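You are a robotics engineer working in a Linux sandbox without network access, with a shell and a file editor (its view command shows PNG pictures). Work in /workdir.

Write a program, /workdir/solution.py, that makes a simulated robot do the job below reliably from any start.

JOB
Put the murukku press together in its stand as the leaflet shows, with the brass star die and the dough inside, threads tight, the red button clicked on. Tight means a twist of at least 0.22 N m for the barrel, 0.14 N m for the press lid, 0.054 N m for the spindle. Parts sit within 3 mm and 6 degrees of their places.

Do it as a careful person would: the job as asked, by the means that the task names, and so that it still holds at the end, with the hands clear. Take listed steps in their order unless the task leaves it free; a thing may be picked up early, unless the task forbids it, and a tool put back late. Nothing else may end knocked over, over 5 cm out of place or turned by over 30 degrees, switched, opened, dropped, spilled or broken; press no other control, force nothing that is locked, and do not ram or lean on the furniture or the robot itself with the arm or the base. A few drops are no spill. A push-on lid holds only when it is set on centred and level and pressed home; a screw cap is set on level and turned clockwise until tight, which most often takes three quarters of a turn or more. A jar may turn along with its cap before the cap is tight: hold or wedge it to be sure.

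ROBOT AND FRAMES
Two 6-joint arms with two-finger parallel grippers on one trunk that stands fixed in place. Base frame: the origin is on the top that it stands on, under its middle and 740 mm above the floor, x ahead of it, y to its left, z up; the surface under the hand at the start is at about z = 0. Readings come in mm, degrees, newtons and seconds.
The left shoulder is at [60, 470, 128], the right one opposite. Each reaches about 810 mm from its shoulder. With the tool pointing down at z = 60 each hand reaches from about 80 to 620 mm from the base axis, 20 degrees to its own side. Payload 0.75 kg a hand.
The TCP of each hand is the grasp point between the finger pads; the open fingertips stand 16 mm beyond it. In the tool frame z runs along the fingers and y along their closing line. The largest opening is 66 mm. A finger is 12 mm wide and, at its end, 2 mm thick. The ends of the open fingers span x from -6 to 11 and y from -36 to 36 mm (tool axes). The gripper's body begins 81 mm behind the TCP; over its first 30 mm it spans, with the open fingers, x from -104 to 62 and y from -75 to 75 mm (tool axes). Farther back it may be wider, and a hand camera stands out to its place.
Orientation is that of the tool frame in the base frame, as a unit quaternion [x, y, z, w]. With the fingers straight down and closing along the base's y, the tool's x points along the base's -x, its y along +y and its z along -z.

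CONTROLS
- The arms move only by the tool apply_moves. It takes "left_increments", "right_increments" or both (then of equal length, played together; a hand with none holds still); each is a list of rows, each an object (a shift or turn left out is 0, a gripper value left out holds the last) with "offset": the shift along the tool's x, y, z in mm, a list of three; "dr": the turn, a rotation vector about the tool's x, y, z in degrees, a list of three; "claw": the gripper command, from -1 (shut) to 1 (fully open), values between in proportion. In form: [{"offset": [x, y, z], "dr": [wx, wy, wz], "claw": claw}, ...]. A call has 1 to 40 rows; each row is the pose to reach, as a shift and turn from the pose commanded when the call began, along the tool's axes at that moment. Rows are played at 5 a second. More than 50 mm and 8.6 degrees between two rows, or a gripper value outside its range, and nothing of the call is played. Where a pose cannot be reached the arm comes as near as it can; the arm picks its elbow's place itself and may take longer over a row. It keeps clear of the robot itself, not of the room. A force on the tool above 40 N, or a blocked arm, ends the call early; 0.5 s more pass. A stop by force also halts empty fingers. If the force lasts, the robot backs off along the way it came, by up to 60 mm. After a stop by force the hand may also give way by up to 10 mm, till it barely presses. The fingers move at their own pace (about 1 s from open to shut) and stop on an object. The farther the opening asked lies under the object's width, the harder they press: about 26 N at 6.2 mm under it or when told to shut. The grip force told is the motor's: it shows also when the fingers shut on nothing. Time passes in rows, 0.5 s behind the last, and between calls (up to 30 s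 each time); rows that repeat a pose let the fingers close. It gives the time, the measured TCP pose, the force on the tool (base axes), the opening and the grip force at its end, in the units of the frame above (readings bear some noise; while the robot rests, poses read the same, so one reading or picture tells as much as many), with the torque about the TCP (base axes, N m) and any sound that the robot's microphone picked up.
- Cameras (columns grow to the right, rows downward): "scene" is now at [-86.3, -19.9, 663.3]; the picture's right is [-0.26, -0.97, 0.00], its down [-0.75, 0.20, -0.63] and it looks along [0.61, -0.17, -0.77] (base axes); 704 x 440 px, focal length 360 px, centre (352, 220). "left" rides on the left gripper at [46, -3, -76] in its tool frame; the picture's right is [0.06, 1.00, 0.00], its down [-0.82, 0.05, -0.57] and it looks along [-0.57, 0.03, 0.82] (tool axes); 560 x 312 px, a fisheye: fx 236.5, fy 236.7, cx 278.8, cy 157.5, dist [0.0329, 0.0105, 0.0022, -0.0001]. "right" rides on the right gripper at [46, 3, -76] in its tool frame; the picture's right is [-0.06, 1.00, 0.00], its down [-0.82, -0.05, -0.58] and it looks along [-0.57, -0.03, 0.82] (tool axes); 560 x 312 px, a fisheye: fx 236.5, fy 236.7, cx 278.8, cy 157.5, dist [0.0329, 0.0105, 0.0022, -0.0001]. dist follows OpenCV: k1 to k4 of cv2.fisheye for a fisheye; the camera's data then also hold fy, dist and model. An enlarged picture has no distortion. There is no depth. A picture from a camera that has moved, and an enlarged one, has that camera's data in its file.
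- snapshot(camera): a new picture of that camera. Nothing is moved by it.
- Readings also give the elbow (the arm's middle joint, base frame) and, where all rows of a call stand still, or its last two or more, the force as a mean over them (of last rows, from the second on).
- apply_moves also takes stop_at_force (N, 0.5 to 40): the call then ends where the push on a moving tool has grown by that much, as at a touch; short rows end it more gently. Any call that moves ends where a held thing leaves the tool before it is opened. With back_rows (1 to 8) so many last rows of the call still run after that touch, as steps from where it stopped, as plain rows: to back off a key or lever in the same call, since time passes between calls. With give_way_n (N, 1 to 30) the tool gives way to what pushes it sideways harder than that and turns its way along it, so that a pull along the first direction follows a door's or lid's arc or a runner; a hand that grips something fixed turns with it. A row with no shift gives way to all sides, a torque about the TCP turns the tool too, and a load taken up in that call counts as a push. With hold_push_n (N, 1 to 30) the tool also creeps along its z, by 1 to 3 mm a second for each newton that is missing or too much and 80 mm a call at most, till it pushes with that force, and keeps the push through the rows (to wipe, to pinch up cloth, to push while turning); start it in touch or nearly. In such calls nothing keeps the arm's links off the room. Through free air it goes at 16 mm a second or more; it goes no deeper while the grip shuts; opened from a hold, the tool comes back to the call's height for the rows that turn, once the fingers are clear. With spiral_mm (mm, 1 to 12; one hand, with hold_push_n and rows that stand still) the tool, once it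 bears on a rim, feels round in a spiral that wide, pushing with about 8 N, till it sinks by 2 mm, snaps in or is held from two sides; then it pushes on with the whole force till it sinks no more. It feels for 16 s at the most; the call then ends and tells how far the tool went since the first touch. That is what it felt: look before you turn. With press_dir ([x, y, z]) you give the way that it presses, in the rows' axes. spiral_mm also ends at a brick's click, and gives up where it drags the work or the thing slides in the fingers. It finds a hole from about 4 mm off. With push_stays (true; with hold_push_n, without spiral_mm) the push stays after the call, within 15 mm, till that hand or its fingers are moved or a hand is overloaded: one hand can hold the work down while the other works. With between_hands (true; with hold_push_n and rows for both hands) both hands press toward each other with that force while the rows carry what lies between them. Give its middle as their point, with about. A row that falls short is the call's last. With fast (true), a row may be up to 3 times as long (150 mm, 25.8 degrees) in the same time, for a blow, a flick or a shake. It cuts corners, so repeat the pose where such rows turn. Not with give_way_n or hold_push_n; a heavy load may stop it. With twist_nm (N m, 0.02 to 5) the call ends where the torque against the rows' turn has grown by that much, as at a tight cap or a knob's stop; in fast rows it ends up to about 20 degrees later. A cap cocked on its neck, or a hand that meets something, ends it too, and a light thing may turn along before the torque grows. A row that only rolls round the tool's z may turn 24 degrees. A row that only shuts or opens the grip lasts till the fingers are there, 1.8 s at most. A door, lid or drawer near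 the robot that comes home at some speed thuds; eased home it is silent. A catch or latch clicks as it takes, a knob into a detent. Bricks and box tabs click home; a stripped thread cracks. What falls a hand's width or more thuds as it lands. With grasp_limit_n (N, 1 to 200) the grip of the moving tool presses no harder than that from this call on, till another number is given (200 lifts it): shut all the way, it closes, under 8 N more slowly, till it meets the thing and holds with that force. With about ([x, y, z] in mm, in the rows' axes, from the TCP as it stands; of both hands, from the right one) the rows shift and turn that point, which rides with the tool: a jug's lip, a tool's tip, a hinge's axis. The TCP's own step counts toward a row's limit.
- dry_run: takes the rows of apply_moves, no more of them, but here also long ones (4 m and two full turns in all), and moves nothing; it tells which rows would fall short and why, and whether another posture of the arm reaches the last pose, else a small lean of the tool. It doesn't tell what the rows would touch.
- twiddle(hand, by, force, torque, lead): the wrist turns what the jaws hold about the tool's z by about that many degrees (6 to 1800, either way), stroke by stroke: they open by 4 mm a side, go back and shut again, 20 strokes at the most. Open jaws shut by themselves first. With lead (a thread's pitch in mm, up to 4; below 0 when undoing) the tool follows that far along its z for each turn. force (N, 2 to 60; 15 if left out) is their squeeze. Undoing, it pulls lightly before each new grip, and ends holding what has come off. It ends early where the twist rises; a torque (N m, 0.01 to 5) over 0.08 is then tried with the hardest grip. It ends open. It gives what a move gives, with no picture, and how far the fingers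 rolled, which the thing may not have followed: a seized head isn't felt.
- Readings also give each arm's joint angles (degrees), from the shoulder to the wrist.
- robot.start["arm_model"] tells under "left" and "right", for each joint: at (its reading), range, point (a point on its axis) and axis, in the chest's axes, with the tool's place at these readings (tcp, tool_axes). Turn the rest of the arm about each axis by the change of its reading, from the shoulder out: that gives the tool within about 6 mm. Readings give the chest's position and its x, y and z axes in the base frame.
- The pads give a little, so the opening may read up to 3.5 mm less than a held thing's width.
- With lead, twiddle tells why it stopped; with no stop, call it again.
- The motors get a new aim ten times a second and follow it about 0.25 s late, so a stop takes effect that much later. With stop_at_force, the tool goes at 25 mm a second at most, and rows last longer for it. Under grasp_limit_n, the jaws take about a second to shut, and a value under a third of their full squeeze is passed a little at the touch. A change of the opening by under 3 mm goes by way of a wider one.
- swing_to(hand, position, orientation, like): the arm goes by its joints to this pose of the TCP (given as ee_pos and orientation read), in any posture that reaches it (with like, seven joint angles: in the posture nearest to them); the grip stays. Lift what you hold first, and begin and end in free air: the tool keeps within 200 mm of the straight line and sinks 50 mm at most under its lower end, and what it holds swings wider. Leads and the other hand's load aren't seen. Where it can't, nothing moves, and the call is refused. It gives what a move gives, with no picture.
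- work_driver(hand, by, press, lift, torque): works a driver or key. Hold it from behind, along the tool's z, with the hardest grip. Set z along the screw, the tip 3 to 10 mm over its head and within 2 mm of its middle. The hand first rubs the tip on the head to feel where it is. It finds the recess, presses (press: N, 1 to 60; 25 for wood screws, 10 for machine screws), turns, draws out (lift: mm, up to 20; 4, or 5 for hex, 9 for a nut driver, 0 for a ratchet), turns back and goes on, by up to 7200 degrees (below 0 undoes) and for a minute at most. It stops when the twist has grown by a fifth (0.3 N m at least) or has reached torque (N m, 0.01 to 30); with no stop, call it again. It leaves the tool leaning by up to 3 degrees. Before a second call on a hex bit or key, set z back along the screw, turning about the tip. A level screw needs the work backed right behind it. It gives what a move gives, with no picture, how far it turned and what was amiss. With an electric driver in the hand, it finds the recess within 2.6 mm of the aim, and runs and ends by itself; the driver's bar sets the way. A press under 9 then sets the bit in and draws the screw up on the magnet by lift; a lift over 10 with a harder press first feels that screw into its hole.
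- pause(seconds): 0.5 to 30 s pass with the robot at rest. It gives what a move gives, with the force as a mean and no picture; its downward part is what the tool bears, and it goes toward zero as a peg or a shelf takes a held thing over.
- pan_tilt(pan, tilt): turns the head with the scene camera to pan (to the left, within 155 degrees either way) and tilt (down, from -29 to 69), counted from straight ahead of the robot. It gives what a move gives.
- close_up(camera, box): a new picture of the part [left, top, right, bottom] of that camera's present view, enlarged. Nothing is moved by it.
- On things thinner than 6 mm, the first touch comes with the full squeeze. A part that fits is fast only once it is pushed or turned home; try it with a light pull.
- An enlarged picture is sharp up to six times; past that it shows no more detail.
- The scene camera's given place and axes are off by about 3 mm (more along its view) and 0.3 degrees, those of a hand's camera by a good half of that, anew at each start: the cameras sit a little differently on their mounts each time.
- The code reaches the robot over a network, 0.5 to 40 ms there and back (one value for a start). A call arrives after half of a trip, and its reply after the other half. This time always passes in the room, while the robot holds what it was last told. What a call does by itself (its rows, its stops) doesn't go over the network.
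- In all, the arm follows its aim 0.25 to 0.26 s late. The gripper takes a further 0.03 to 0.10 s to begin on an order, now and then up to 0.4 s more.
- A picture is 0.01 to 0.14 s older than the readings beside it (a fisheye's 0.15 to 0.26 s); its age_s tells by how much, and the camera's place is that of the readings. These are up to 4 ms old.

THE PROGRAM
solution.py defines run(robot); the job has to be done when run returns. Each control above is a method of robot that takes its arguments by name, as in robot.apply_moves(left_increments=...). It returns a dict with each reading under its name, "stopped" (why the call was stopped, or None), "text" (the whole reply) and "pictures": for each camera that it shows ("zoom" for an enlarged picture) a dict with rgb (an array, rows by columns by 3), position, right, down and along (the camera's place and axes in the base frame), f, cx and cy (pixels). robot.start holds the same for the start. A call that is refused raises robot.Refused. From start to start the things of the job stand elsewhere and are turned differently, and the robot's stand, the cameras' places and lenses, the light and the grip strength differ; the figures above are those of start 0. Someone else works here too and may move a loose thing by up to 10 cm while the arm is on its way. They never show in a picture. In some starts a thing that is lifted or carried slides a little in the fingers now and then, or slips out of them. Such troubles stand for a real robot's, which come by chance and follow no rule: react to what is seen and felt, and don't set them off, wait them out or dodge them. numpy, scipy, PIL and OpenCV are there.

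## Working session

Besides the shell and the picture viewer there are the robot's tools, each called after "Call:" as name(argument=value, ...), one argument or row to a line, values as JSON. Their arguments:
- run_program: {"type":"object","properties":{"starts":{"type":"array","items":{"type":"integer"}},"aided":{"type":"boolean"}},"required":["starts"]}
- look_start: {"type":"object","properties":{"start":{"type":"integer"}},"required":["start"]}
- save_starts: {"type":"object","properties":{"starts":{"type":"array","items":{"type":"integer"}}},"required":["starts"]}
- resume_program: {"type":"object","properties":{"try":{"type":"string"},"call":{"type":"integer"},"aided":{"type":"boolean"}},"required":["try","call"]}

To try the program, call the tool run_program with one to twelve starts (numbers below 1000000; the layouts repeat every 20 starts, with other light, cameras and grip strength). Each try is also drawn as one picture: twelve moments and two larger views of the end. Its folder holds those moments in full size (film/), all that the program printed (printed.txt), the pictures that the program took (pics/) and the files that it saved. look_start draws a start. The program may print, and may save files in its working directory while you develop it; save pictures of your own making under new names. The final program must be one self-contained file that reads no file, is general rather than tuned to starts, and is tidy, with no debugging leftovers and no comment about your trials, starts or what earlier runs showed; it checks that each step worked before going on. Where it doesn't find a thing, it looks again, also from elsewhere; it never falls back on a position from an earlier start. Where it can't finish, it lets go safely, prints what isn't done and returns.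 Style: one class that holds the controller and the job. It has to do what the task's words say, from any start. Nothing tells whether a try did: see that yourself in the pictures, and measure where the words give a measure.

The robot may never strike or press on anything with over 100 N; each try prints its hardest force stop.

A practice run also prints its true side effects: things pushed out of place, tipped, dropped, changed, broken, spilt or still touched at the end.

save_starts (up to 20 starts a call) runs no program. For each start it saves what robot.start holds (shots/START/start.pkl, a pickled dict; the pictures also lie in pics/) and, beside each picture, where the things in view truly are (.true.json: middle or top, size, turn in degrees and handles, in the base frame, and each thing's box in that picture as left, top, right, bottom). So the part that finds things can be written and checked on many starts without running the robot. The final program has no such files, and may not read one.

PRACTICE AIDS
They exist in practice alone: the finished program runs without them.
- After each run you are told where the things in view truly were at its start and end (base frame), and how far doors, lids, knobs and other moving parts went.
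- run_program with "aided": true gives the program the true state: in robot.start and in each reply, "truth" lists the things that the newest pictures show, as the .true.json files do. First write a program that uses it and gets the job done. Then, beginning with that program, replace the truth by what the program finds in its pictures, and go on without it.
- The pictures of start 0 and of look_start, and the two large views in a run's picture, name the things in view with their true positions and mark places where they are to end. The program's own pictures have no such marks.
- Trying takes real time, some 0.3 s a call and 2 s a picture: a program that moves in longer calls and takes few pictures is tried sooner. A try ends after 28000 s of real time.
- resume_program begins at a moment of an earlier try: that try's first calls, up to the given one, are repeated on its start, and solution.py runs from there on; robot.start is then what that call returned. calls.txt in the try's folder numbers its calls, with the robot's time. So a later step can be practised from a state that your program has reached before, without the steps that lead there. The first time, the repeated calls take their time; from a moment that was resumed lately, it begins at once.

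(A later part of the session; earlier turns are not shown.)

```bash
cd /workdir && sed -n 420,892p press.py
```

```text
    spread = block_diag(*[link.spread for link in links])
    samples, tally = {}, {}
    for round_, reach in enumerate(reaches):
        normal_matrix = np.eye(len(spread))
        pull = -np.concatenate([surprise(link) for link in links])
        camera = product(eye)
        poses = {name: product(chain) for name, (_, chain) in bodies.items()}
        tally = {name: np.zeros(2) for name in bodies}
        for k, picture in enumerate(pictures):
            for name, (shape, chain) in bodies.items():
                pose = poses[name]
                if round_ % 4 == 0:
                    others = [(bodies[other][0], poses[other], -0.15) for other in bodies if other != name]
                    others += [(solid, product(place), margin) for solid, place, margin in screens]
                    points, directions = visible_edges(picture, camera, shape, pose, others)
                    samples[k, name] = carry(inv(pose), points), directions @ pose[:3, :3]
                if len(samples[k, name][0]) < 5:
                    continue
                points, directions = carry(pose, samples[k, name][0]), samples[k, name][1] @ pose[:3, :3].T
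                scale = picture["f"] / np.linalg.norm(points - camera[:3, 3], axis=1).mean()
                width = np.clip(reach * scale, 2.0, 30.0)
                pixels, normals = edge_normals(picture, camera, points, directions)
                offset, strength = nearest_edges(picture, pixels, normals, width)
                moved = project(picture, camera, points[:, None] + 0.01 * np.eye(3)) - pixels[:, None]
                gain = (moved * normals[:, None]).sum(2) / 0.01
                jacobian = np.zeros((len(points), len(spread)))
                for links_here, sense in ((chain, 1), (eye, -1)):
                    for depth, link in enumerate(links_here):
                        if id(link) in column:
                            frame = product(links_here[:depth + 1])
                            twist = np.c_[gain @ frame[:3, :3], np.cross(points - frame[:3, 3], gain) @ frame[:3, :3]]
                            jacobian[:, column[id(link)]:column[id(link)] + 6] += sense * twist
                jacobian = jacobian @ spread
                weight = strength / (strength + 6) / (1 + (offset / (0.4 * width)) ** 2)
                weight /= (0.3 ** 2 + (0.1 * scale) ** 2) * (1 + len(points) / 40)
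                normal_matrix += (jacobian.T * weight) @ jacobian
                pull += (jacobian.T * weight) @ offset
                tally[name] += ((strength > 0) & (np.abs(offset) < max(1.2, 0.6 * scale))).sum(), len(points)
        doubt = np.linalg.inv(normal_matrix)
        step = spread @ doubt @ pull
        for link in links:
            own = slice(column[id(link)], column[id(link)] + 6)
            link.pose, link.doubt = link.pose @ from_vector(step[own]), doubt[own, own]
    return {name: (met / max(count, 1), int(count)) for name, (met, count) in tally.items()}


def best_move(picture, camera, edges, frame, spread, tries=1500):
    """The rigid move of the edges that fits the picture best, and how well (0 to 1).

    edges lists (points, directions) for each thing. The move is drawn in the given frame,
    with the given leeway, and narrowed down round the best draws.
    """
    weight = np.concatenate([np.full(len(points), 1 / (len(points) + 30)) for points, _ in edges])
    if len(weight) < 8:
        return np.eye(4), 0.0
    some = np.linspace(0, len(weight) - 1, min(len(weight), 260)).astype(int)
    points, directions = (np.vstack(column)[some] for column in zip(*edges))
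    weight = weight[some] / weight[some].sum()
    pixels, normals = edge_normals(picture, camera, points, directions)
    local, eye = carry(inv(frame), points), inv(frame) @ camera
    random = np.random.default_rng(0)

    def seen(draws):
        moves = draws @ spread.T
        turned = local @ Rotation.from_rotvec(moves[:, 3:]).as_matrix().transpose(0, 2, 1)
        return project(picture, eye, (turned + moves[:, None, :3]).astype(np.float32))

    free = np.diag(spread) > 1e-5
    draws = random.normal(size=(tries, 6)) * free
    scatter = np.median(np.linalg.norm(seen(draws[:40]) - pixels, axis=2))
    for width in (0.4, 0.2, 0.1, 0.05):
        merit = edge_support(picture, seen(draws), normals, max(2.0, 0.9 * width * scatter)) @ weight
        order = np.argsort(0.003 * (draws ** 2).sum(1) - merit)
        best = draws[order[0]], merit[order[0]]
        draws = np.repeat(draws[order[:int(width * 100)]], int(tries / width / 170), axis=0)
        draws += 0.8 * width * random.normal(size=draws.shape) * free * random.random((len(draws), 1))
    return frame @ from_vector(spread @ best[0]) @ inv(frame), best[1]


# ---------------------------------------------------------------- the job

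BOARD_TOP = 12.0
PINCH = np.array([0.0, 0.0, 12.0])      # where the finger ends hold a thing, in the tool frame

ANY = range(0, 360, 10)
HOLDS = {   # height of the pinch over the part's foot, the width there, the headings that grip it
    "cup": (18.0, 54, range(30, 360, 60)), "star die": (1.0, 47, ANY), "barrel": (80.0, 48, ANY),
    "dough": (52.0, 38, ANY), "piston": (24.0, 16, ANY), "lid": (22.5, 22, ANY), "spindle": (65.0, 22, ANY),
    "crank": (7.0, 20, (0, 180)), "button": (10.0, 18, ANY),
}


class Trouble(Exception):
    """A step did not go as planned."""


class PressAssembler:
    """Drives the robot and does the job."""

    def __init__(self, robot):
        self.robot = robot
        self.things = {}
        self.built = ["stand"]
        self.arms = {hand: SimpleNamespace(error=np.zeros(18), doubt=np.diag(np.r_[LASTING, PASSING] ** 2), joints=None,
                                           slack=np.zeros(6), mount=None, held=None, grip=None) for hand in SIDE}
        self.lenses = robot.start["pictures"]
        self.note(robot.start)
        for hand, arm in self.arms.items():
            arm.mount = inv(self.pose(hand)) @ camera_pose(self.lenses[hand])

    # ------------------------------------------------------------ moving

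    def note(self, reply):
        """Take in the readings of a reply."""
        self.reply = reply
        for hand, arm in self.arms.items():
            read = shift(*reply[hand + "_ee_pos"])
            read[:3, :3] = Rotation.from_quat(reply[hand + "_orientation"]).as_matrix()
            joints = joints_for(hand, read)
            if arm.joints is not None:
                way = np.abs(joints - arm.joints) @ LEVER
                self.forget(hand, np.exp(-way / 200), min(way / 8, 0.4))
            arm.joints, arm.opening = joints, reply[hand + "_gripper_width"]
        return reply

    def forget(self, hand, kept, fresh):
        """Let the passing part of the arm's error, the play in its gears, fade and take on new doubt."""
        arm, fade = self.arms[hand], np.repeat([1.0, kept], 9)
        arm.error = arm.error * fade
        arm.doubt = arm.doubt * np.outer(fade, fade)
        arm.doubt[9:, 9:] += np.diag(PASSING ** 2) * max(1 - kept ** 2, fresh ** 2)

    def pose(self, hand, more=0.0):
        """Where the tool truly is, as well as that is known."""
        arm = self.arms[hand]
        error = arm.error[:9] + arm.error[9:] + more
        return shift(*error[6:]) @ tool_pose(hand, arm.joints + error[:6])

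    def reading(self, hand, pose):
        """What the joints read when the tool is truly at pose."""
        error = self.arms[hand].error[:9] + self.arms[hand].error[9:]
        return joints_for(hand, shift(*-error[6:]) @ pose) - error[:6]

    def belief(self, hand):
        """The tool's pose as an unknown to be fitted; its gain leads from the fit back to the arm's error."""
        arm, link = self.arms[hand], unknown(self.pose(hand))
        effect = np.array([to_vector(inv(link.pose) @ self.pose(hand, 0.01 * step)) / 0.01 for step in np.eye(9)]).T
        effect = np.c_[effect, effect]
        link.spread = np.linalg.cholesky(effect @ arm.doubt @ effect.T + leeway(0.1, 0.02) ** 2)
        link.gain = np.linalg.solve(link.spread, effect @ arm.doubt).T
        return link

    def learn(self, hand, link):
        arm = self.arms[hand]
        arm.error = arm.error + link.gain @ surprise(link)
        arm.doubt = arm.doubt - link.gain @ (np.eye(6) - link.doubt) @ link.gain.T

    def move(self, hand, *goals, speed=40.0, opening=None, **options):
        """Go through the goals on straight lines, at speed mm a row, aiming past the joints' friction."""
        path = [self.pose(hand)]
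        for goal in goals:
            mm, degrees = apart(path[-1], goal)
            count = int(np.ceil(max(mm / speed, degrees / min(7.0, max(2.0, speed / 4)), 1)))
            path += [between(path[-1], goal, k / count) for k in range(1, count + 1)]
        if apart(path[-2], path[-1])[0] > 12:
            path.insert(-1, between(path[-2], path[-1], 0.75))
        for first in range(1, len(path), 36):
            self.play(hand, [self.reading(hand, pose) for pose in path[first:first + 36]], opening, options)

    def play(self, hand, steps, opening, options):
        """Play one call's worth of joint readings to reach."""
        arm = self.arms[hand]
        before, slack, last = arm.joints, arm.slack, arm.joints
        aim = last_aim = tool_pose(hand, before + slack)
        rows = []
        for joints in steps:
            moving = np.abs(joints - last) * LEVER > 0.2
            slack = np.where(moving, np.sign(joints - last) * STICTION, slack)
            last = np.where(moving, joints, last)
            goal = tool_pose(hand, joints + slack)
            mm, degrees = apart(last_aim, goal)
            count = int(np.ceil(max(mm / 49, degrees / 8.4, 1)))
            for k in range(1, count + 1):
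                step = to_vector(inv(aim) @ between(last_aim, goal, k / count))
                rows.append({"offset": step[:3].tolist(), "dr": np.degrees(step[3:]).tolist()})
            last_aim = goal
        if len(rows) > 40:
            self.play(hand, steps[:len(steps) // 2], opening, options)
            return self.play(hand, steps[len(steps) // 2:], opening, options)
        if opening is not None:
            rows[0]["claw"] = float(np.clip(opening / 33 - 1, -1, 1))
        reply = self.note(self.robot.apply_moves(**{hand + "_increments": rows}, **options))
        lag = steps[-1] + slack - arm.joints
        arm.slack = np.clip(lag, -STICTION, STICTION)
        if np.abs(steps[-1] - before).max() < 5:
            arm.slack += 0.5 * np.clip(lag - arm.slack, -0.5, 0.5)
        if reply["stopped"]:
            arm.slack = np.zeros(6)
            raise Trouble(f"the {hand} arm was stopped: {reply['stopped']}")

    def settle(self, hand, goal, point=PINCH, within=0.6, height=2.0, tries=6):
        """Aim at the goal over again till the readings put a point of the hand there; tells whether they do."""
        for k in range(tries + 1):
            miss = carry(self.pose(hand), point) - carry(goal, point)
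            if np.hypot(*miss[:2]) < within and abs(miss[2]) < height:
                return True
            if k < tries:
                self.move(hand, goal, speed=8)
        return False

    def bear(self, hand, force, rows=3):
        """Lean straight down with that much more force, by aiming each joint off as its load asks."""
        arm = self.arms[hand]
        frames = link_frames(hand, arm.joints)
        pinch = carry(frames[-1], PINCH)
        axes = [SIDE[hand] * frame[:3, 2] if k in (0, 3, 5) else frame[:3, 1] for k, frame in enumerate(frames)]
        torques = np.array([axis @ np.cross(pinch - frame[:3, 3], -UP) for axis, frame in zip(axes, frames)]) / 1000
        self.play(hand, [arm.joints + force * torques * GIVE * k / rows for k in range(1, rows + 1)], None, {})

    def jaws(self, hand, opening, **options):
        row = {"claw": float(np.clip(opening / 33 - 1, -1, 1))}
        self.note(self.robot.apply_moves(**{hand + "_increments": [row]}, **options))

    # ------------------------------------------------------------ looking with a hand

    def wide_picture(self, camera):
        return dict(self.robot.snapshot(camera=camera)["pictures"][camera])

    def close_picture(self, camera, pose, points):
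        """An enlarged picture round the points from a camera that stands at pose."""
        lens = self.lenses[camera]
        height, width = lens["rgb"].shape[:2]
        pixels = np.clip(project(lens, pose, points), 0, [width, height])
        middle = (pixels.min(0) + pixels.max(0)) / 2
        half = np.maximum((pixels.max(0) - pixels.min(0)) / 2 + 0.03 * lens["f"], 0.1 * lens["f"])
        frame = np.r_[np.maximum(middle - half, 0), np.minimum(middle + half, [width, height])]
        return dict(self.robot.close_up(camera=camera, box=[int(v) for v in frame])["pictures"]["zoom"])

    def calibrate_mount(self, hand):
        """Find how the camera sits on the hand from the outline of its own fingers."""
        arm = self.arms[hand]
        outline = finger_outline(arm.opening)
        picture = self.close_picture(hand, arm.mount, np.array([[3, -45, 10], [3, 45, 10], [-20, 0, -20.0]]))
        edges = visible_edges(picture, arm.mount, outline, np.eye(4))
        found, _ = best_move(picture, arm.mount, [edges], np.eye(4), leeway(2.5, 0))
        mount = unknown(arm.mount, 2.0, 0.2)
        mount.pose = inv(found) @ arm.mount
        met, _ = fit_edges([picture], [mount], {"fingers": (outline, [])}, [], (2, 1.5, 1, 1, 0.6, 0.6))["fingers"]
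        if met > 0.6:
            arm.mount = mount.pose
        return met > 0.6

    def finger_screen(self, hand, chain):
        return fingers(self.arms[hand].opening), chain, 1.2

    def look(self, hand, focus=None, loose=0.0, wide=True, slid=0.0):
        """Find the hand's true pose, that of the focus and that of the held part from the hand's camera.

        The focus may be loose mm off its known place, the held part slid mm off its known grip.
        Returns how well each thing in view was met.
        """
        arm, tool = self.arms[hand], self.belief(hand)
        eye = [tool, arm.mount]
        bodies = {name: (SHAPES[name], [self.loose_pose(name, loose if name == focus else 1.0)])
                  for name in self.things if name != "leaflet"}
        screens = [(SHAPES["leaflet"], [self.things["leaflet"]], 8.0), self.finger_screen(hand, [tool])]
        load = [(SHAPES[arm.held], [tool, arm.grip], 1.0 + slid)] if arm.held else []
        pictures = []
        if wide:
            pictures.append(self.wide_picture(hand))
            self.shake_down(pictures[0], eye, tool, bodies, screens + load)
            fit_edges(pictures, eye, bodies, screens + load, (4, 3, 2, 2))
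        if focus:
            subject = carry(self.things[focus], self.telling_points(focus))
            if arm.held:
                subject = np.vstack([subject, carry(tool.pose @ arm.grip, self.telling_points(arm.held, True))])
            pictures.append(self.close_picture(hand, product(eye), subject))
        if arm.held:
            pinch = unknown(shift(*PINCH), (0.3 + slid, 0.3, 0.3 + slid), (0.5 + slid, 0.5 + 2 * slid, 0.5 + slid))
            held = {arm.held: (SHAPES[arm.held], [tool, pinch, shift(*-PINCH) @ arm.grip])}
            if slid:
                self.shake_down(pictures[-1], eye, pinch, held, screens)
            load = [(*held[arm.held], 1.0)]
        if focus and loose:
            self.shake_down(pictures[-1], eye, bodies[focus][1][0], {focus: bodies[focus]}, screens + load)
        elif not wide:
            self.shake_down(pictures[-1], eye, tool, bodies, screens + load)
        if arm.held:
            bodies.update(held)
        met = fit_edges(pictures, eye, bodies, screens, (2, 1.5, 1.2, 1, 0.8, 0.6, 0.6))
        self.learn(hand, tool)
        if focus and loose:
            self.things[focus] = product(bodies[focus][1])
        if arm.held:
            arm.grip = product(held[arm.held][1][1:])
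        return met

    @staticmethod
    def shake_down(picture, eye, link, bodies, screens):
        """Search one unknown link, in the eye's chain or in the bodies', over all its leeway."""
        camera, poses = product(eye), {name: product(chain) for name, (_, chain) in bodies.items()}
        blinds = [(shape, product(chain), margin) for shape, chain, margin in screens]
        edges = [visible_edges(picture, camera, shape, poses[name], blinds + [
            (bodies[other][0], poses[other], -0.15) for other in bodies if other != name], spacing=7.0)
            for name, (shape, _) in bodies.items()]
        chain = eye if link is eye[0] else next(iter(bodies.values()))[1]
        frame = product(chain[:[id(one) for one in chain].index(id(link)) + 1])
        move, _ = best_move(picture, camera, edges, frame, 1.3 * link.spread)
        link.pose = link.pose @ inv(frame) @ (inv(move) if chain is eye else move) @ frame

    def loose_pose(self, name, loose):
        pose = self.things[name]
        if name in self.built:
            return unknown(pose, 0.2, (0.1, 0.1, 0.5))
        if tilt_of(pose) > 2:
            return unknown(pose, loose, 2 * loose)
        return unknown(pose, (loose, loose, 0.1), (0, 0, 0.2 if name == "board" else 2 * loose))

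    @staticmethod
    def telling_points(name, held=False):
        """The part of a thing that a close look should take in."""
        points = SKINS[name]
        if name == "stand":
            return points[points[:, 2] > 20]
        if name == "crank":
            return points[points[:, 0] < 30]
        return points if held else points[points[:, 2] > points[:, 2].max() - 40]

    # ------------------------------------------------------------ planning

    def strain(self, hand, pose):
        """What a pose costs the arm; infinite where it is out of reach."""
        joints = self.reading(hand, pose)
        room = np.minimum(joints - JOINT_LOW, JOINT_HIGH - joints)
        if room.min() < 0:
            return np.inf
        return np.maximum(1 - room / [10, 10, 15, 80, 10, 50], 0).sum() + (joints[3] / 60) ** 2 + (joints[5] / 150) ** 2

    def clearance(self, hand, pose, opening, ignore=(), load=None):
        """Roughly the gap in mm between the hand, with its forearm and its load, and all else."""
        forearm = link_frames(hand, joints_for(hand, pose))[3]
        parts = [(solid, pose) for solid in fingers(round(opening)) + PALM] + [(FOREARM, forearm)]
        if load:
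            parts.append((WRAPS[load[0]], pose @ load[1]))
        points = np.vstack([carry(place, SKINS[name]) for name, place in self.things.items()
                            if name not in (*ignore, "board")])
        gap = np.inf
        for solid, frame in parts:
            corners = carry(frame, solid.corners)
            near = points[((points > corners.min(0) - 30) & (points < corners.max(0) + 30)).all(1)]
            if len(near):
                gap = min(gap, (carry(inv(frame), near) @ solid.planes[:, :3].T + solid.planes[:, 3]).max(1).min())
            gap = min(gap, 30.0, 4 * (corners[:, 2].min() - BOARD_TOP) + 10)
        return gap

    def raised(self, hand, pose, z):
        """The pose lifted to at least z, and drawn in as far as the reach demands."""
        pose = shift(0, 0, max(z - pose[2, 3], 0)) @ pose
        inward = shoulder(hand) - (pose[:3, 3] - 200 * pose[:3, 2])
        inward = shift(*(5 * inward[:2] / np.linalg.norm(inward[:2])))
        for _ in range(60):
            if self.reading(hand, pose)[2] > JOINT_LOW[2]:
                break
            pose = inward @ pose
        return pose

    def travel(self, hand, goal, opening=None):
        """Go to the goal on the lowest arc that clears everything."""
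        arm, start = self.arms[hand], self.pose(hand)
        load = (arm.held, arm.grip) if arm.held else None
        width, best = max(arm.opening, opening or 0), (-np.inf, None)
        for z in np.arange(min(start[2, 3], goal[2, 3]), 380, 30):
            ends = [joints_for(hand, self.raised(hand, pose, z)) for pose in (start, goal)]
            count = 2 + int(np.abs(ends[1] - ends[0]) @ LEVER / 45)
            arc = [tool_pose(hand, joints) for joints in np.linspace(*ends, count)]
            gap = min(self.clearance(hand, pose, width, (arm.held,), load) for pose in arc)
            if gap > best[0] + 1:
                best = gap, arc
            if gap >= 20:
                break
        self.move(hand, *best[1], goal, opening=opening)

    def stance(self, hand, name, place, pitch, opening, ignore, rise=30.0):
        """The cheapest heading to hold a part that stands at place: its cost and the tool's pose."""
        height, _, headings = HOLDS[name]
        best = np.inf, None
        for heading in headings:
            tool = place @ shift(0, 0, height) @ pointing(heading, pitch) @ shift(*-PINCH)
            cost = max(self.strain(hand, tool), self.strain(hand, shift(0, 0, rise) @ tool))
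            if cost < best[0]:
                gap = self.clearance(hand, tool, opening, ignore)
                cost += np.inf if gap < 1 else 3 * max(1 - gap / 12, 0)
                if cost < best[0]:
                    best = cost, tool
        return best

    def plan_carry(self, name, seat, hands=tuple(SIDE), pitches=range(0, 55, 10)):
        """The cheapest way for one hand to take a part to seat: cost, hand, grip and the part's end pose."""
        best = np.inf, None, None, None
        for hand in hands:
            for pitch in pitches:
                cost = (abs(pitch - 10) / 25) ** 2
                if cost < best[0]:
                    taking, start = self.stance(hand, name, self.things[name], pitch, self.gape(name), (name,))
                    cost += taking
                if cost < best[0]:
                    setting, end = self.stance(hand, name, seat, pitch, HOLDS[name][1] + 8, (name, *self.built))
                    if cost + setting < best[0]:
                        grip = inv(start) @ self.things[name]
                        best = cost + setting, hand, grip, end @ grip
        return best

    @staticmethod
    def gape(name):
        return min(HOLDS[name][1] + 22, 66)

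    # ------------------------------------------------------------ handling

    def park(self, hand):
        self.travel(hand, shift(300, -480 * SIDE[hand], 230) @ pointing(0, 10))

    def take(self, hand, name, grip, force=200):
        """Pick a part up, going by sight."""
        arm = self.arms[hand]
        planned = self.things[name] @ inv(grip)

        def grasp(rise):
            if HOLDS[name][2] is ANY and tilt_of(self.things[name]) < 3:
                return shift(*self.things[name][:3, 3] - (planned @ grip)[:3, 3] + rise * UP) @ planned
            return shift(0, 0, rise) @ self.things[name] @ inv(grip)

        above = SKINS[name][:, 2].max() - HOLDS[name][0] if name != "crank" else 5
        self.travel(hand, self.raised(hand, grasp(0), grasp(above + 45)[2, 3]), opening=self.gape(name))
        if self.look(hand, name, loose=3)[name][0] < 0.6:
            raise Trouble(f"the {name} is not where it was")
        self.move(hand, grasp(above + 14), speed=15)
        self.look(hand, name, wide=False)
        self.move(hand, grasp(0), speed=8)
        for _ in range(4):
            self.look(hand, name, wide=False)
            miss = (inv(self.pose(hand)) @ grasp(0) @ shift(*PINCH))[:3, 3] - PINCH
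            if np.abs(miss).max() < 1.5:
                break
            self.move(hand, grasp(0), speed=8)
        self.jaws(hand, 0, grasp_limit_n=force)
        arm.held, arm.grip = name, inv(self.pose(hand)) @ self.things.pop(name)
        centre = carry(arm.grip, HOLDS[name][0] * UP)
        arm.grip = shift(0, -centre[1], 0) @ arm.grip
        self.move(hand, self.raised(hand, self.pose(hand), self.pose(hand)[2, 3] + 35), speed=15)

    def align(self, hand, onto, goal, within=1.0, tries=5):
        """Bring the held part's foot to the goal by sight; returns the miss that is left."""
        arm = self.arms[hand]
        for k in range(tries + 1):
            self.look(hand, onto, wide=False)
            miss = (self.pose(hand) @ arm.grip)[:3, 3] - goal[:3, 3]
            if k == tries or np.hypot(*miss[:2]) < within and abs(miss[2]) < 2.5:
                return miss
            self.move(hand, goal @ inv(arm.grip), speed=8)

    def push(self, hand, force, rows=3, **options):
        """Creep straight down till the tool bears with that force."""
        down = -self.pose(hand)[2, :3]
        self.note(self.robot.apply_moves(**{hand + "_increments": [{}] * rows}, hold_push_n=force,
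                                         press_dir=down.tolist(), **options))
        self.arms[hand].slack = np.zeros(6)
        self.forget(hand, 1.0, 1.5)

    def let_go(self, hand, extra=10):
        arm = self.arms[hand]
        self.things[arm.held] = self.pose(hand) @ arm.grip
        arm.held = None
        self.jaws(hand, arm.opening + extra)
```

```bash
cd /workdir && cat dev/hooks.py dev/exp_to_spindle.py solution.py dev/util.py dev/sh.py
```

```text
"""development helpers: overlays, logging, truth"""
import sys,time,pickle,json; sys.path.insert(0,'/workdir')
import numpy as np, cv2, press
from press import *
from PIL import Image
np.set_printoptions(precision=1,suppress=True,linewidth=200)
NAME={'die cup':'cup','dough roll':'dough','press crank':'crank','press lid':'lid','end button':'button','iron stand':'stand','press board':'board'}
def overlay(picture,eye,bodies,screens):
    cam=product(eye);img=picture['rgb'].copy();poses={n:product(c) for n,(s,c) in bodies.items()}
    for k,(n,(s,c)) in enumerate(bodies.items()):
        oth=[(bodies[o][0],poses[o],-.15) for o in bodies if o!=n]+[(a,product(b),m) for a,b,m in screens]
        P,D=visible_edges(picture,cam,s,poses[n],oth,spacing=6)
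        for u in project(picture,cam,P):cv2.circle(img,(int(u[0]*16),int(u[1]*16)),12,(0,255,255) if len(c)>1 else (255,0,255),-1,cv2.LINE_AA,4)
    return img
STATE={'n':0,'save':True,'last':None}
_fit=press.fit_edges
def fit_logged(pictures,eye,bodies,screens,reaches):
    out=_fit(pictures,eye,bodies,screens,reaches);STATE['last']=(pictures,eye,bodies,screens);return out
press.fit_edges=fit_logged
def dump(tag=''):
    pictures,eye,bodies,screens=STATE['last'];STATE['n']+=1
    for k,p in enumerate(pictures):
        Image.fromarray(overlay(p,eye,bodies,screens)).save(f"v{STATE['n']:03d}{'abc'[k]}.jpg",quality=92)
    pickle.dump(([{a:b for a,b in p.items() if isinstance(a,str) and a not in('smooth','colours')} for p in pictures],product(eye),{n:product(c) for n,(s,c) in bodies.items()},[(s,product(c),m) for s,c,m in screens]),open(f"v{STATE['n']:03d}.pkl",'wb'))
    return STATE['n']
def things_from_truth(tr):
    out={}
    for t in tr:
        n=NAME.get(t['name'],t['name']);P=shift(t['centre'][0],t['centre'][1],t['foot_top_z'][0])@turn(2,t['yaw'])
        if n=='crank':P=P@shift(-31.8)
        if n=='leaflet':P=shift(t['centre'][0],t['centre'][1],12)
        if n=='board':
            P=shift(t['centre'][0]-65,t['centre'][1],12);out['mat']=P@shift(-100,-150);out['holder']=P@shift(20,-250);out['leaflet']=P@shift(233,200)
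        out[n]=P
    return out
def fmt(P): return f"[{P[0,3]:.1f} {P[1,3]:.1f} {P[2,3]:.1f}] tilt {np.degrees(P[0,2]):.1f},{np.degrees(P[1,2]):.1f} yaw {yaw_of(P):.0f}"
def sheet(ims,cols,name='tmp/a.png',scale=1):
    ims=[np.array(Image.open(i).convert('RGB')) if isinstance(i,str) else i for i in ims]
    h=max(i.shape[0] for i in ims);w=max(i.shape[1] for i in ims);W=np.zeros((h*-(-len(ims)//cols),w*cols,3),np.uint8)
    for k,i in enumerate(ims):W[k//cols*h:k//cols*h+i.shape[0],k%cols*w:k%cols*w+i.shape[1]]=i
    if scale!=1:W=cv2.resize(W,None,fx=scale,fy=scale,interpolation=cv2.INTER_AREA)
    Image.fromarray(W).save('/workdir/'+name)

import os
LOOKS=sys.stdout
if '/workdir'!=os.getcwd():sys.stdout=open('log.txt','w',buffering=1);LOOKS=open('looks.txt','w')
class Counter:
    def __init__(s,robot):s.r=robot;s.n=0;s.start=robot.start;s.Refused=robot.Refused;s.truth={t['name']:t for t in robot.start.get('truth',[])};s.log=open('replies.txt','w')
    def __getattr__(s,k):
        f=getattr(s.r,k)
        def g(**kw):
            s.n+=1;r=f(**kw)
            for t in r.get('truth') or []:s.truth[t['name']]=t
            if k not in('snapshot','close_up'):print(s.n,k,{a:(len(b) if 'incr' in a else b) for a,b in kw.items()},r['text'],file=s.log,flush=True)
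            return r
        return g
RNAME={v:k for k,v in NAME.items()}
class Dev(PressAssembler):
    def __init__(self,robot,path=None):
        if path is None:super().__init__(Counter(robot))
        else:
            d,n=pickle.load(open(path,'rb'));self.__dict__.update(d);self.robot=Counter(robot);self.robot.n=n;self.note(robot.start)
    def checkpoint(self,tag):
        self.note(self.robot.pause(seconds=.5))
        pickle.dump(({k:v for k,v in self.__dict__.items() if k!='robot'},self.robot.n),open(f'cp_{tag}.pkl','wb'));print(f'CHECKPOINT {tag} call {self.robot.n} t={self.reply["time"]}',flush=True)
    def true(self,n):
        t=self.robot.truth.get(RNAME.get(n,n));return f"T{t['centre'][:2]} z{t['foot_top_z']} y{t['yaw']:.0f} t{t['tilt']}" if t else ''
    def look(self,hand,focus=None,*a,**k):
        t0=time.process_time();H0=self.pose(hand);met=super().look(hand,focus,*a,**k);t1=time.process_time()-t0
        arm=self.arms[hand];H=self.pose(hand)
        print(f"  look#{dump()} {hand[0]} {focus} dH {H[:3,3]-H0[:3,3]} {apart(H,H0)[1]:.1f}d",' '.join(f'{n}:{m:.2f}/{c}' for n,(m,c) in met.items() if n in(focus,arm.held)),
              'rest %.2f'%(sum(m*c for n,(m,c) in met.items() if n not in(focus,arm.held))/(1+sum(c for n,(m,c) in met.items() if n not in(focus,arm.held)))),('held '+fmt(H@arm.grip) if arm.held else (fmt(self.things[focus]) if focus else '')),self.true(arm.held or focus),file=LOOKS,flush=True)
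        return met

def show(s,h):
    r=s.reply;t=r['text'].split('\n');k=[i for i,l in enumerate(t) if l.startswith('head pan')][0]
    print('   >',r['time'],'F',r[h+'_wrist_force'],'M',r[h+'_torque'],'w',r[h+'_gripper_width'],fmt(s.pose(h)@shift(*PINCH)@turn(1,180)),[l for l in t[:k] if not l.startswith(('left_','right_','chest','time'))][1:],t[k+1:],flush=True)
def begin(robot):
    s=Dev(robot);s.things=things_from_truth(robot.start['truth'])
    for h in SIDE:s.park(h);s.calibrate_mount(h)
    retruth(s)
    for h in SIDE:s.look(h)
    return s
def retruth(s):
    s.robot.snapshot(camera='scene');s.things.update({k:v for k,v in things_from_truth(list(s.robot.truth.values())).items() if k not in s.built})
def bring(s,name,onto,seat,gap,within=1.2,force=200,**kw):
    cost,h,grip,end=s.plan_carry(name,shift(0,0,gap)@seat,**kw);arm=s.arms[h]
    print('PLAN',name,round(cost,2),h,joints_for(h,end@inv(grip)).round(),flush=True)
    o='left' if h=='right' else 'right'
    if abs(s.pose(o)[1,3])<400:s.park(o)
    s.take(h,name,grip,force)
    s.travel(h,s.raised(h,end@inv(arm.grip),(end@inv(arm.grip))[2,3]+28))
    s.look(h,onto,slid=2)
    s.move(h,shift(0,0,6)@end@inv(arm.grip),speed=10)
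    print('aligned',s.align(h,onto,end,within))
    return h
def finish(s,h,name,seat,extra=10):
    s.let_go(h,extra);show(s,h);s.things[name]=seat@turn(2,yaw_of(inv(seat)@s.things[name]));s.built.append(name)
    s.move(h,s.raised(h,s.pose(h),s.pose(h)[2,3]+40),speed=15);s.look(h,name);s.checkpoint(name.replace(' ',''))

def peek(s,h,*names):
    s.robot.snapshot(camera='scene');s.robot.snapshot(camera=h);print('   TRUE',[(n,s.true(n)) for n in names],flush=True)

def roll(s,h,deg,dz=0,step=24,**kw):
    n=int(np.ceil(abs(deg)/step));rows=[{'dr':[0,0,deg*k/n],'offset':[0,0,dz*k/n]} for k in range(1,n+1)]
    s.note(s.robot.apply_moves(**{h+'_increments':rows},**kw))
def rollpos(s,h): return SIDE[h]*s.arms[h].joints[5]     # grows clockwise
def tr(s,h,*names):
    s.robot.snapshot(camera=h);print('   TRUE',[(n,s.true(n)) for n in names],flush=True)

def brief(s,h,tag,*names):
    r=s.reply;t=r['text'].split('\n');k=[i for i,l in enumerate(t) if l.startswith('head pan')][0];arm=s.arms[h]
    if names:s.robot.snapshot(camera=h)
    print(f"{tag} c{s.robot.n} t{r['time']:.0f} F{r[h+'_wrist_force']} Mz{r[h+'_torque'][2]} w{r[h+'_gripper_width']}",fmt(s.pose(h)@arm.grip) if arm.held else fmt(s.pose(h)@shift(*PINCH)@turn(1,180)),*[l[:70] for l in t[:k] if not l.startswith(('left_','right_','chest','time'))][1:],*[l[:70] for l in t[k+1:]],*[n+':'+s.true(n) for n in names],flush=True)
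def aim(s,h,onto,end,within=.8,tries=5):
    arm=s.arms[h]
    for k in range(tries):
        s.settle(h,end@inv(arm.grip),arm.grip[:3,3]);s.look(h,onto,wide=False)
        m=(s.pose(h)@arm.grip)[:3,3]-end[:3,3]
        if np.hypot(*m[:2])<within and abs(m[2])<2.5:break
    return m
def bring2(s,name,onto,seat,gap,within=1.,force=200,**kw):
    cost,h,grip,end=s.plan_carry(name,shift(0,0,gap)@seat,**kw);arm=s.arms[h]
    print('PLAN',name,round(cost,2),h,joints_for(h,end@inv(grip)).round(),'pitch',round(180-tilt_of(grip)),flush=True)
    o='left' if h=='right' else 'right'
    if abs(s.pose(o)[1,3])<400:s.park(o)
    s.take(h,name,grip,force);brief(s,h,'took',name)
    s.travel(h,s.raised(h,end@inv(arm.grip),(end@inv(arm.grip))[2,3]+22))
    s.look(h,onto,slid=2)
    print('aligned',aim(s,h,onto,end,within));brief(s,h,'over',name)
    return h,end
def over(s,h,name,point,depth,rollto):
    """least leaning pose with tool z=depth at point, at that clockwise roll"""
    d=point[:2]-shoulder(h)[:2];head=np.degrees(np.arctan2(d[1],d[0]))
    for p in np.arange(0,20,.5):
        G=shift(*point)@pointing(head,p)@turn(2,rollto)@shift(0,0,-depth)
        if s.reading(h,G)[2]>21:return G,p
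def screw(s,h,name,height,depth,width,twist,target,pitch,strokes,force=200,names=(),step=8):
    arm=s.arms[h]
    def G(r,up=0):return over(s,h,name,carry(s.things[name],(height+up)*UP),depth,r)[0]
    print('lean',over(s,h,name,carry(s.things[name],height*UP),depth,0)[1])
    top=SKINS[name][:,2].max()-height+17-depth
    if apart(s.pose(h),G(0))[0]>15:
        s.travel(h,G(0,top+15),opening=width);s.look(h,name)
        s.move(h,G(0,top/2),speed=10);s.look(h,name,wide=False);s.move(h,G(0),speed=8)
    for k in range(strokes):
        roll(s,h,-150-rollpos(s,h))
        for _ in range(3):
            s.look(h,name,wide=False)
            if s.settle(h,G(-150),depth*UP,1.6,3,0):break
            s.settle(h,G(-150),depth*UP,.9,2.5,4)
        s.jaws(h,0,grasp_limit_n=force)
        roll(s,h,290,0,step,twist_nm=twist);brief(s,h,f'stroke{k}',name,*names);stop=s.reply['stopped']
        if stop:
            out=[];r0=rollpos(s,h);s.jaws(h,0,grasp_limit_n=200)
            for i in range(14):
                s.note(s.robot.apply_moves(**{h+'_increments':[{'dr':[0,0,1.5]}]*3}));out.append((round(rollpos(s,h)-r0,1),s.reply[h+'_torque'][2]))
                if out[-1][1]>target+.1:break
            print('curve',*[f'{a}:{b}' for a,b in out]);brief(s,h,'tight',name);roll(s,h,-1.5)
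        s.jaws(h,width);s.things[name]=shift(0,0,-pitch*290/360)@s.things[name]
        if stop:arm.slack*=0;break
    s.move(h,G(150,top+15),speed=10);roll(s,h,-rollpos(s,h));brief(s,h,'end',name,*names)
def peck(s,h,onto,end,down,need):
    arm=s.arms[h]
    for k in range(8):
        s.move(h,shift(0,0,-down)@end@inv(arm.grip),speed=3);s.look(h,onto,wide=False,slid=.5);brief(s,h,'peck',arm.held)
        if (s.pose(h)@arm.grip)[2,3]<end[2,3]-need:return True
        s.move(h,end@inv(arm.grip),speed=5);aim(s,h,onto,end,.9,3)
def done(s,h,name,seat,extra=10,up=40):
    s.let_go(h,extra);s.things[name]=seat@turn(2,yaw_of(inv(seat)@s.things[name]));s.built.append(name)
    if up:s.move(h,s.raised(h,s.pose(h),s.pose(h)[2,3]+up),speed=15)
    brief(s,h,'done',name)
def fresh(s):
    for h in SIDE:
        if abs(s.pose(h)[1,3])<400:s.park(h)
    retruth(s)
import sys; sys.path.insert(0,'/workdir/dev')
from hooks import *
def get(s,name,*a,**k):
    for _ in range(3):
        try:return bring2(s,name,*a,**k)
        except Trouble as e:
            print('TROUBLE',e)
            for h in SIDE:s.arms[h].held=None
            fresh(s)
def run(robot):
    s=begin(robot);S=s.things['stand'];Z=lambda z:S@shift(0,0,z)
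    near=min(SIDE,key=lambda h:np.linalg.norm(S[:3,3]-shoulder(h)))
    h,end=get(s,'cup','stand',Z(18),14);peck(s,h,'stand',end,10,7.5);done(s,h,'cup',Z(18))
    h,end=get(s,'star die','cup',Z(31),17);done(s,h,'star die',Z(31),6)
    h,end=get(s,'barrel','cup',Z(34),12);s.move(h,shift(0,0,-5)@end@inv(s.arms[h].grip),speed=3);s.bear(h,2);done(s,h,'barrel',Z(40),12)
    if h!=near:s.park(h)
    screw(s,near,'barrel',75,5,64,.12,.35,1.5,8,names=('cup',));s.things['barrel']=Z(34)
    h,end=get(s,'dough','barrel',Z(34),100,force=12)
    s.move(h,shift(0,0,-45)@end@inv(s.arms[h].grip),speed=8);brief(s,h,'in','dough');done(s,h,'dough',Z(34),6)
    h,end=get(s,'piston','barrel',Z(94),39)
    s.move(h,shift(0,0,-24)@end@inv(s.arms[h].grip),speed=6);done(s,h,'piston',Z(94),5)
    h,end=get(s,'lid','barrel',Z(119),13);s.move(h,shift(0,0,-5)@end@inv(s.arms[h].grip),speed=3);s.bear(h,2);done(s,h,'lid',Z(125),8)
    if h!=near:s.park(h)
    screw(s,near,'lid',4,8,66,.1,.25,1.8,8,names=('barrel',));s.things['lid']=Z(119);s.checkpoint('lid')
    h,end=get(s,'spindle','lid',Z(147),3,.8);arm=s.arms[h];s.checkpoint('spindle_over')
    s.move(h,shift(0,0,-6)@end@inv(arm.grip),speed=3);s.bear(h,2);s.look(h,'lid',wide=False,slid=.5);brief(s,h,'in','spindle','lid')
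    s.checkpoint('spindle_in')
    for k in range(3):
        P=s.pose(h)@arm.grip;s.move(h,shift(*Z(0)[:2,3],P[2,3]-2)@turn(2,yaw_of(P)-12)@inv(arm.grip),speed=3);s.look(h,'lid',wide=False,slid=.5);brief(s,h,'turn','spindle','lid')
    s.checkpoint('spindle_turned')
    s.jaws(h,arm.opening+4);brief(s,h,'loose','spindle')
    s.jaws(h,arm.opening+6);brief(s,h,'looser','spindle')
    done(s,h,'spindle',Z(143),6);s.park(h);s.checkpoint('spindle_left')
    screw(s,near,'spindle',61,-8,36,.05,.1,3,14,names=('lid',));s.checkpoint('spindle')
import sys; sys.path.insert(0,'/workdir/dev')
from hooks import *
def run(robot):
    s=begin(robot);HOLDS['crank']=(7.,22,[-20,-10,0,10,20,160,170,180,190,200])
    P=s.things['spindle'];Z=lambda z:P@shift(0,0,z)
    best=min(range(0,360,60),key=lambda a:s.plan_carry('crank',Z(97)@turn(2,a),pitches=[10,20],hands=['right'])[0])
    h,end=bring2(s,'crank','spindle',Z(72)@turn(2,best),25,.8,pitches=[10,20],hands=['right']);arm=s.arms[h]
    s.look(h,'spindle',loose=1,wide=False);P=s.things['spindle'];print(fmt(P),s.true('spindle'))
    for z in(86,80,74):
        s.move(h,Z(z)@turn(2,yaw_of(inv(P)@end))@inv(arm.grip),speed=3);s.look(h,'spindle',wide=False,slid=.5);brief(s,h,f'to{z}','crank','spindle')
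    for k in range(2):
        s.bear(h,3);s.look(h,'spindle',wide=False,slid=.5);brief(s,h,'bear','crank','spindle')
    s.bear(h,-5);done(s,h,'crank',Z(72),8);s.look(h,'crank')
    h,end=bring2(s,'button','spindle',Z(82.5),14,.6,pitches=[10,20],hands=['right']);arm=s.arms[h]
    s.move(h,Z(90)@turn(2,yaw_of(inv(P)@end))@inv(arm.grip),speed=3);s.look(h,'spindle',wide=False,slid=.5);brief(s,h,'on','button','spindle')
    for k in range(8):
        q=arm.joints.copy();s.bear(h,3);s.note(s.robot.pause(seconds=.5));print(arm.joints-q,s.reply[h+'_torque']);brief(s,h,'bear','button')
    s.look(h,'spindle',wide=False,slid=1)
    s.bear(h,-20);brief(s,h,'eased','button');done(s,h,'button',Z(82.5),8);s.look(h,'button')
import sys; sys.path.insert(0,'/workdir/dev')
from kin import *; from shapes import *
import json,pickle
from PIL import Image
np.set_printoptions(precision=2,suppress=True,linewidth=200)
def load(f):
    p=json.load(open(f+'.json'));p['rgb']=np.array(Image.open(f+'.png').convert('RGB'));return p
def truth(i):
    TR={}
    for c in['left','right','scene']:TR.update({t['name']:t for t in json.load(open(f'/workdir/shots/{i%20}/pics/000_{c}.true.json'))['things']})
    return TR
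def truepose(t):
    B=T(rot(2,np.radians(t['yaw'])),t['centre'][:2]+[t['foot_top_z'][0]])
    return B@T(p=(-33,0,0)) if t['name']=='press crank' else B
def sheet(ims,cols,name='tmp/a.png',scale=1):
    h=max(i.shape[0] for i in ims);w=max(i.shape[1] for i in ims);W=np.zeros((h*-(-len(ims)//cols),w*cols,3),np.uint8)
    for k,i in enumerate(ims):W[k//cols*h:k//cols*h+i.shape[0],k%cols*w:k%cols*w+i.shape[1]]=i
    if scale!=1:W=cv2.resize(W,None,fx=scale,fy=scale,interpolation=cv2.INTER_AREA)
    Image.fromarray(W).save('/workdir/'+name)
def world(i):
    TR=truth(i);S=np.array(TR['iron stand']['centre'][:2]+[12.])
    W={n:(SH[n],truepose(t)) for n,t in TR.items() if n in SH and t['tilt']==0}
    for n in['sev die','ribbon die']:
        if n in TR:W[n]=(SH['die'],truepose(TR[n]))
    W['holder']=(SH['holder'],T(p=S+[20,-250,0]));W['board']=(SH['board'],T(p=S));W['disc']=(SH['disc'],T(p=S+[-100,-150,0]))
    return W
import sys,glob; sys.path.insert(0,'/workdir/dev')
from hooks import *
d=glob.glob(f'/workdir/runs/{sys.argv[1]}*')[0] if '_' not in sys.argv[1] else '/workdir/runs/'+sys.argv[1].replace('_','_start')
cols=int(sys.argv[2]);sc=float(sys.argv[3]);fs=[]
for a in sys.argv[4:]:
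    fs+=sorted(glob.glob(f'{d}/v{int(a):03d}?.jpg'))[-1:] if a.isdigit() else sorted(glob.glob(f'{d}/{a}'))
sheet(fs,cols,scale=sc)
```

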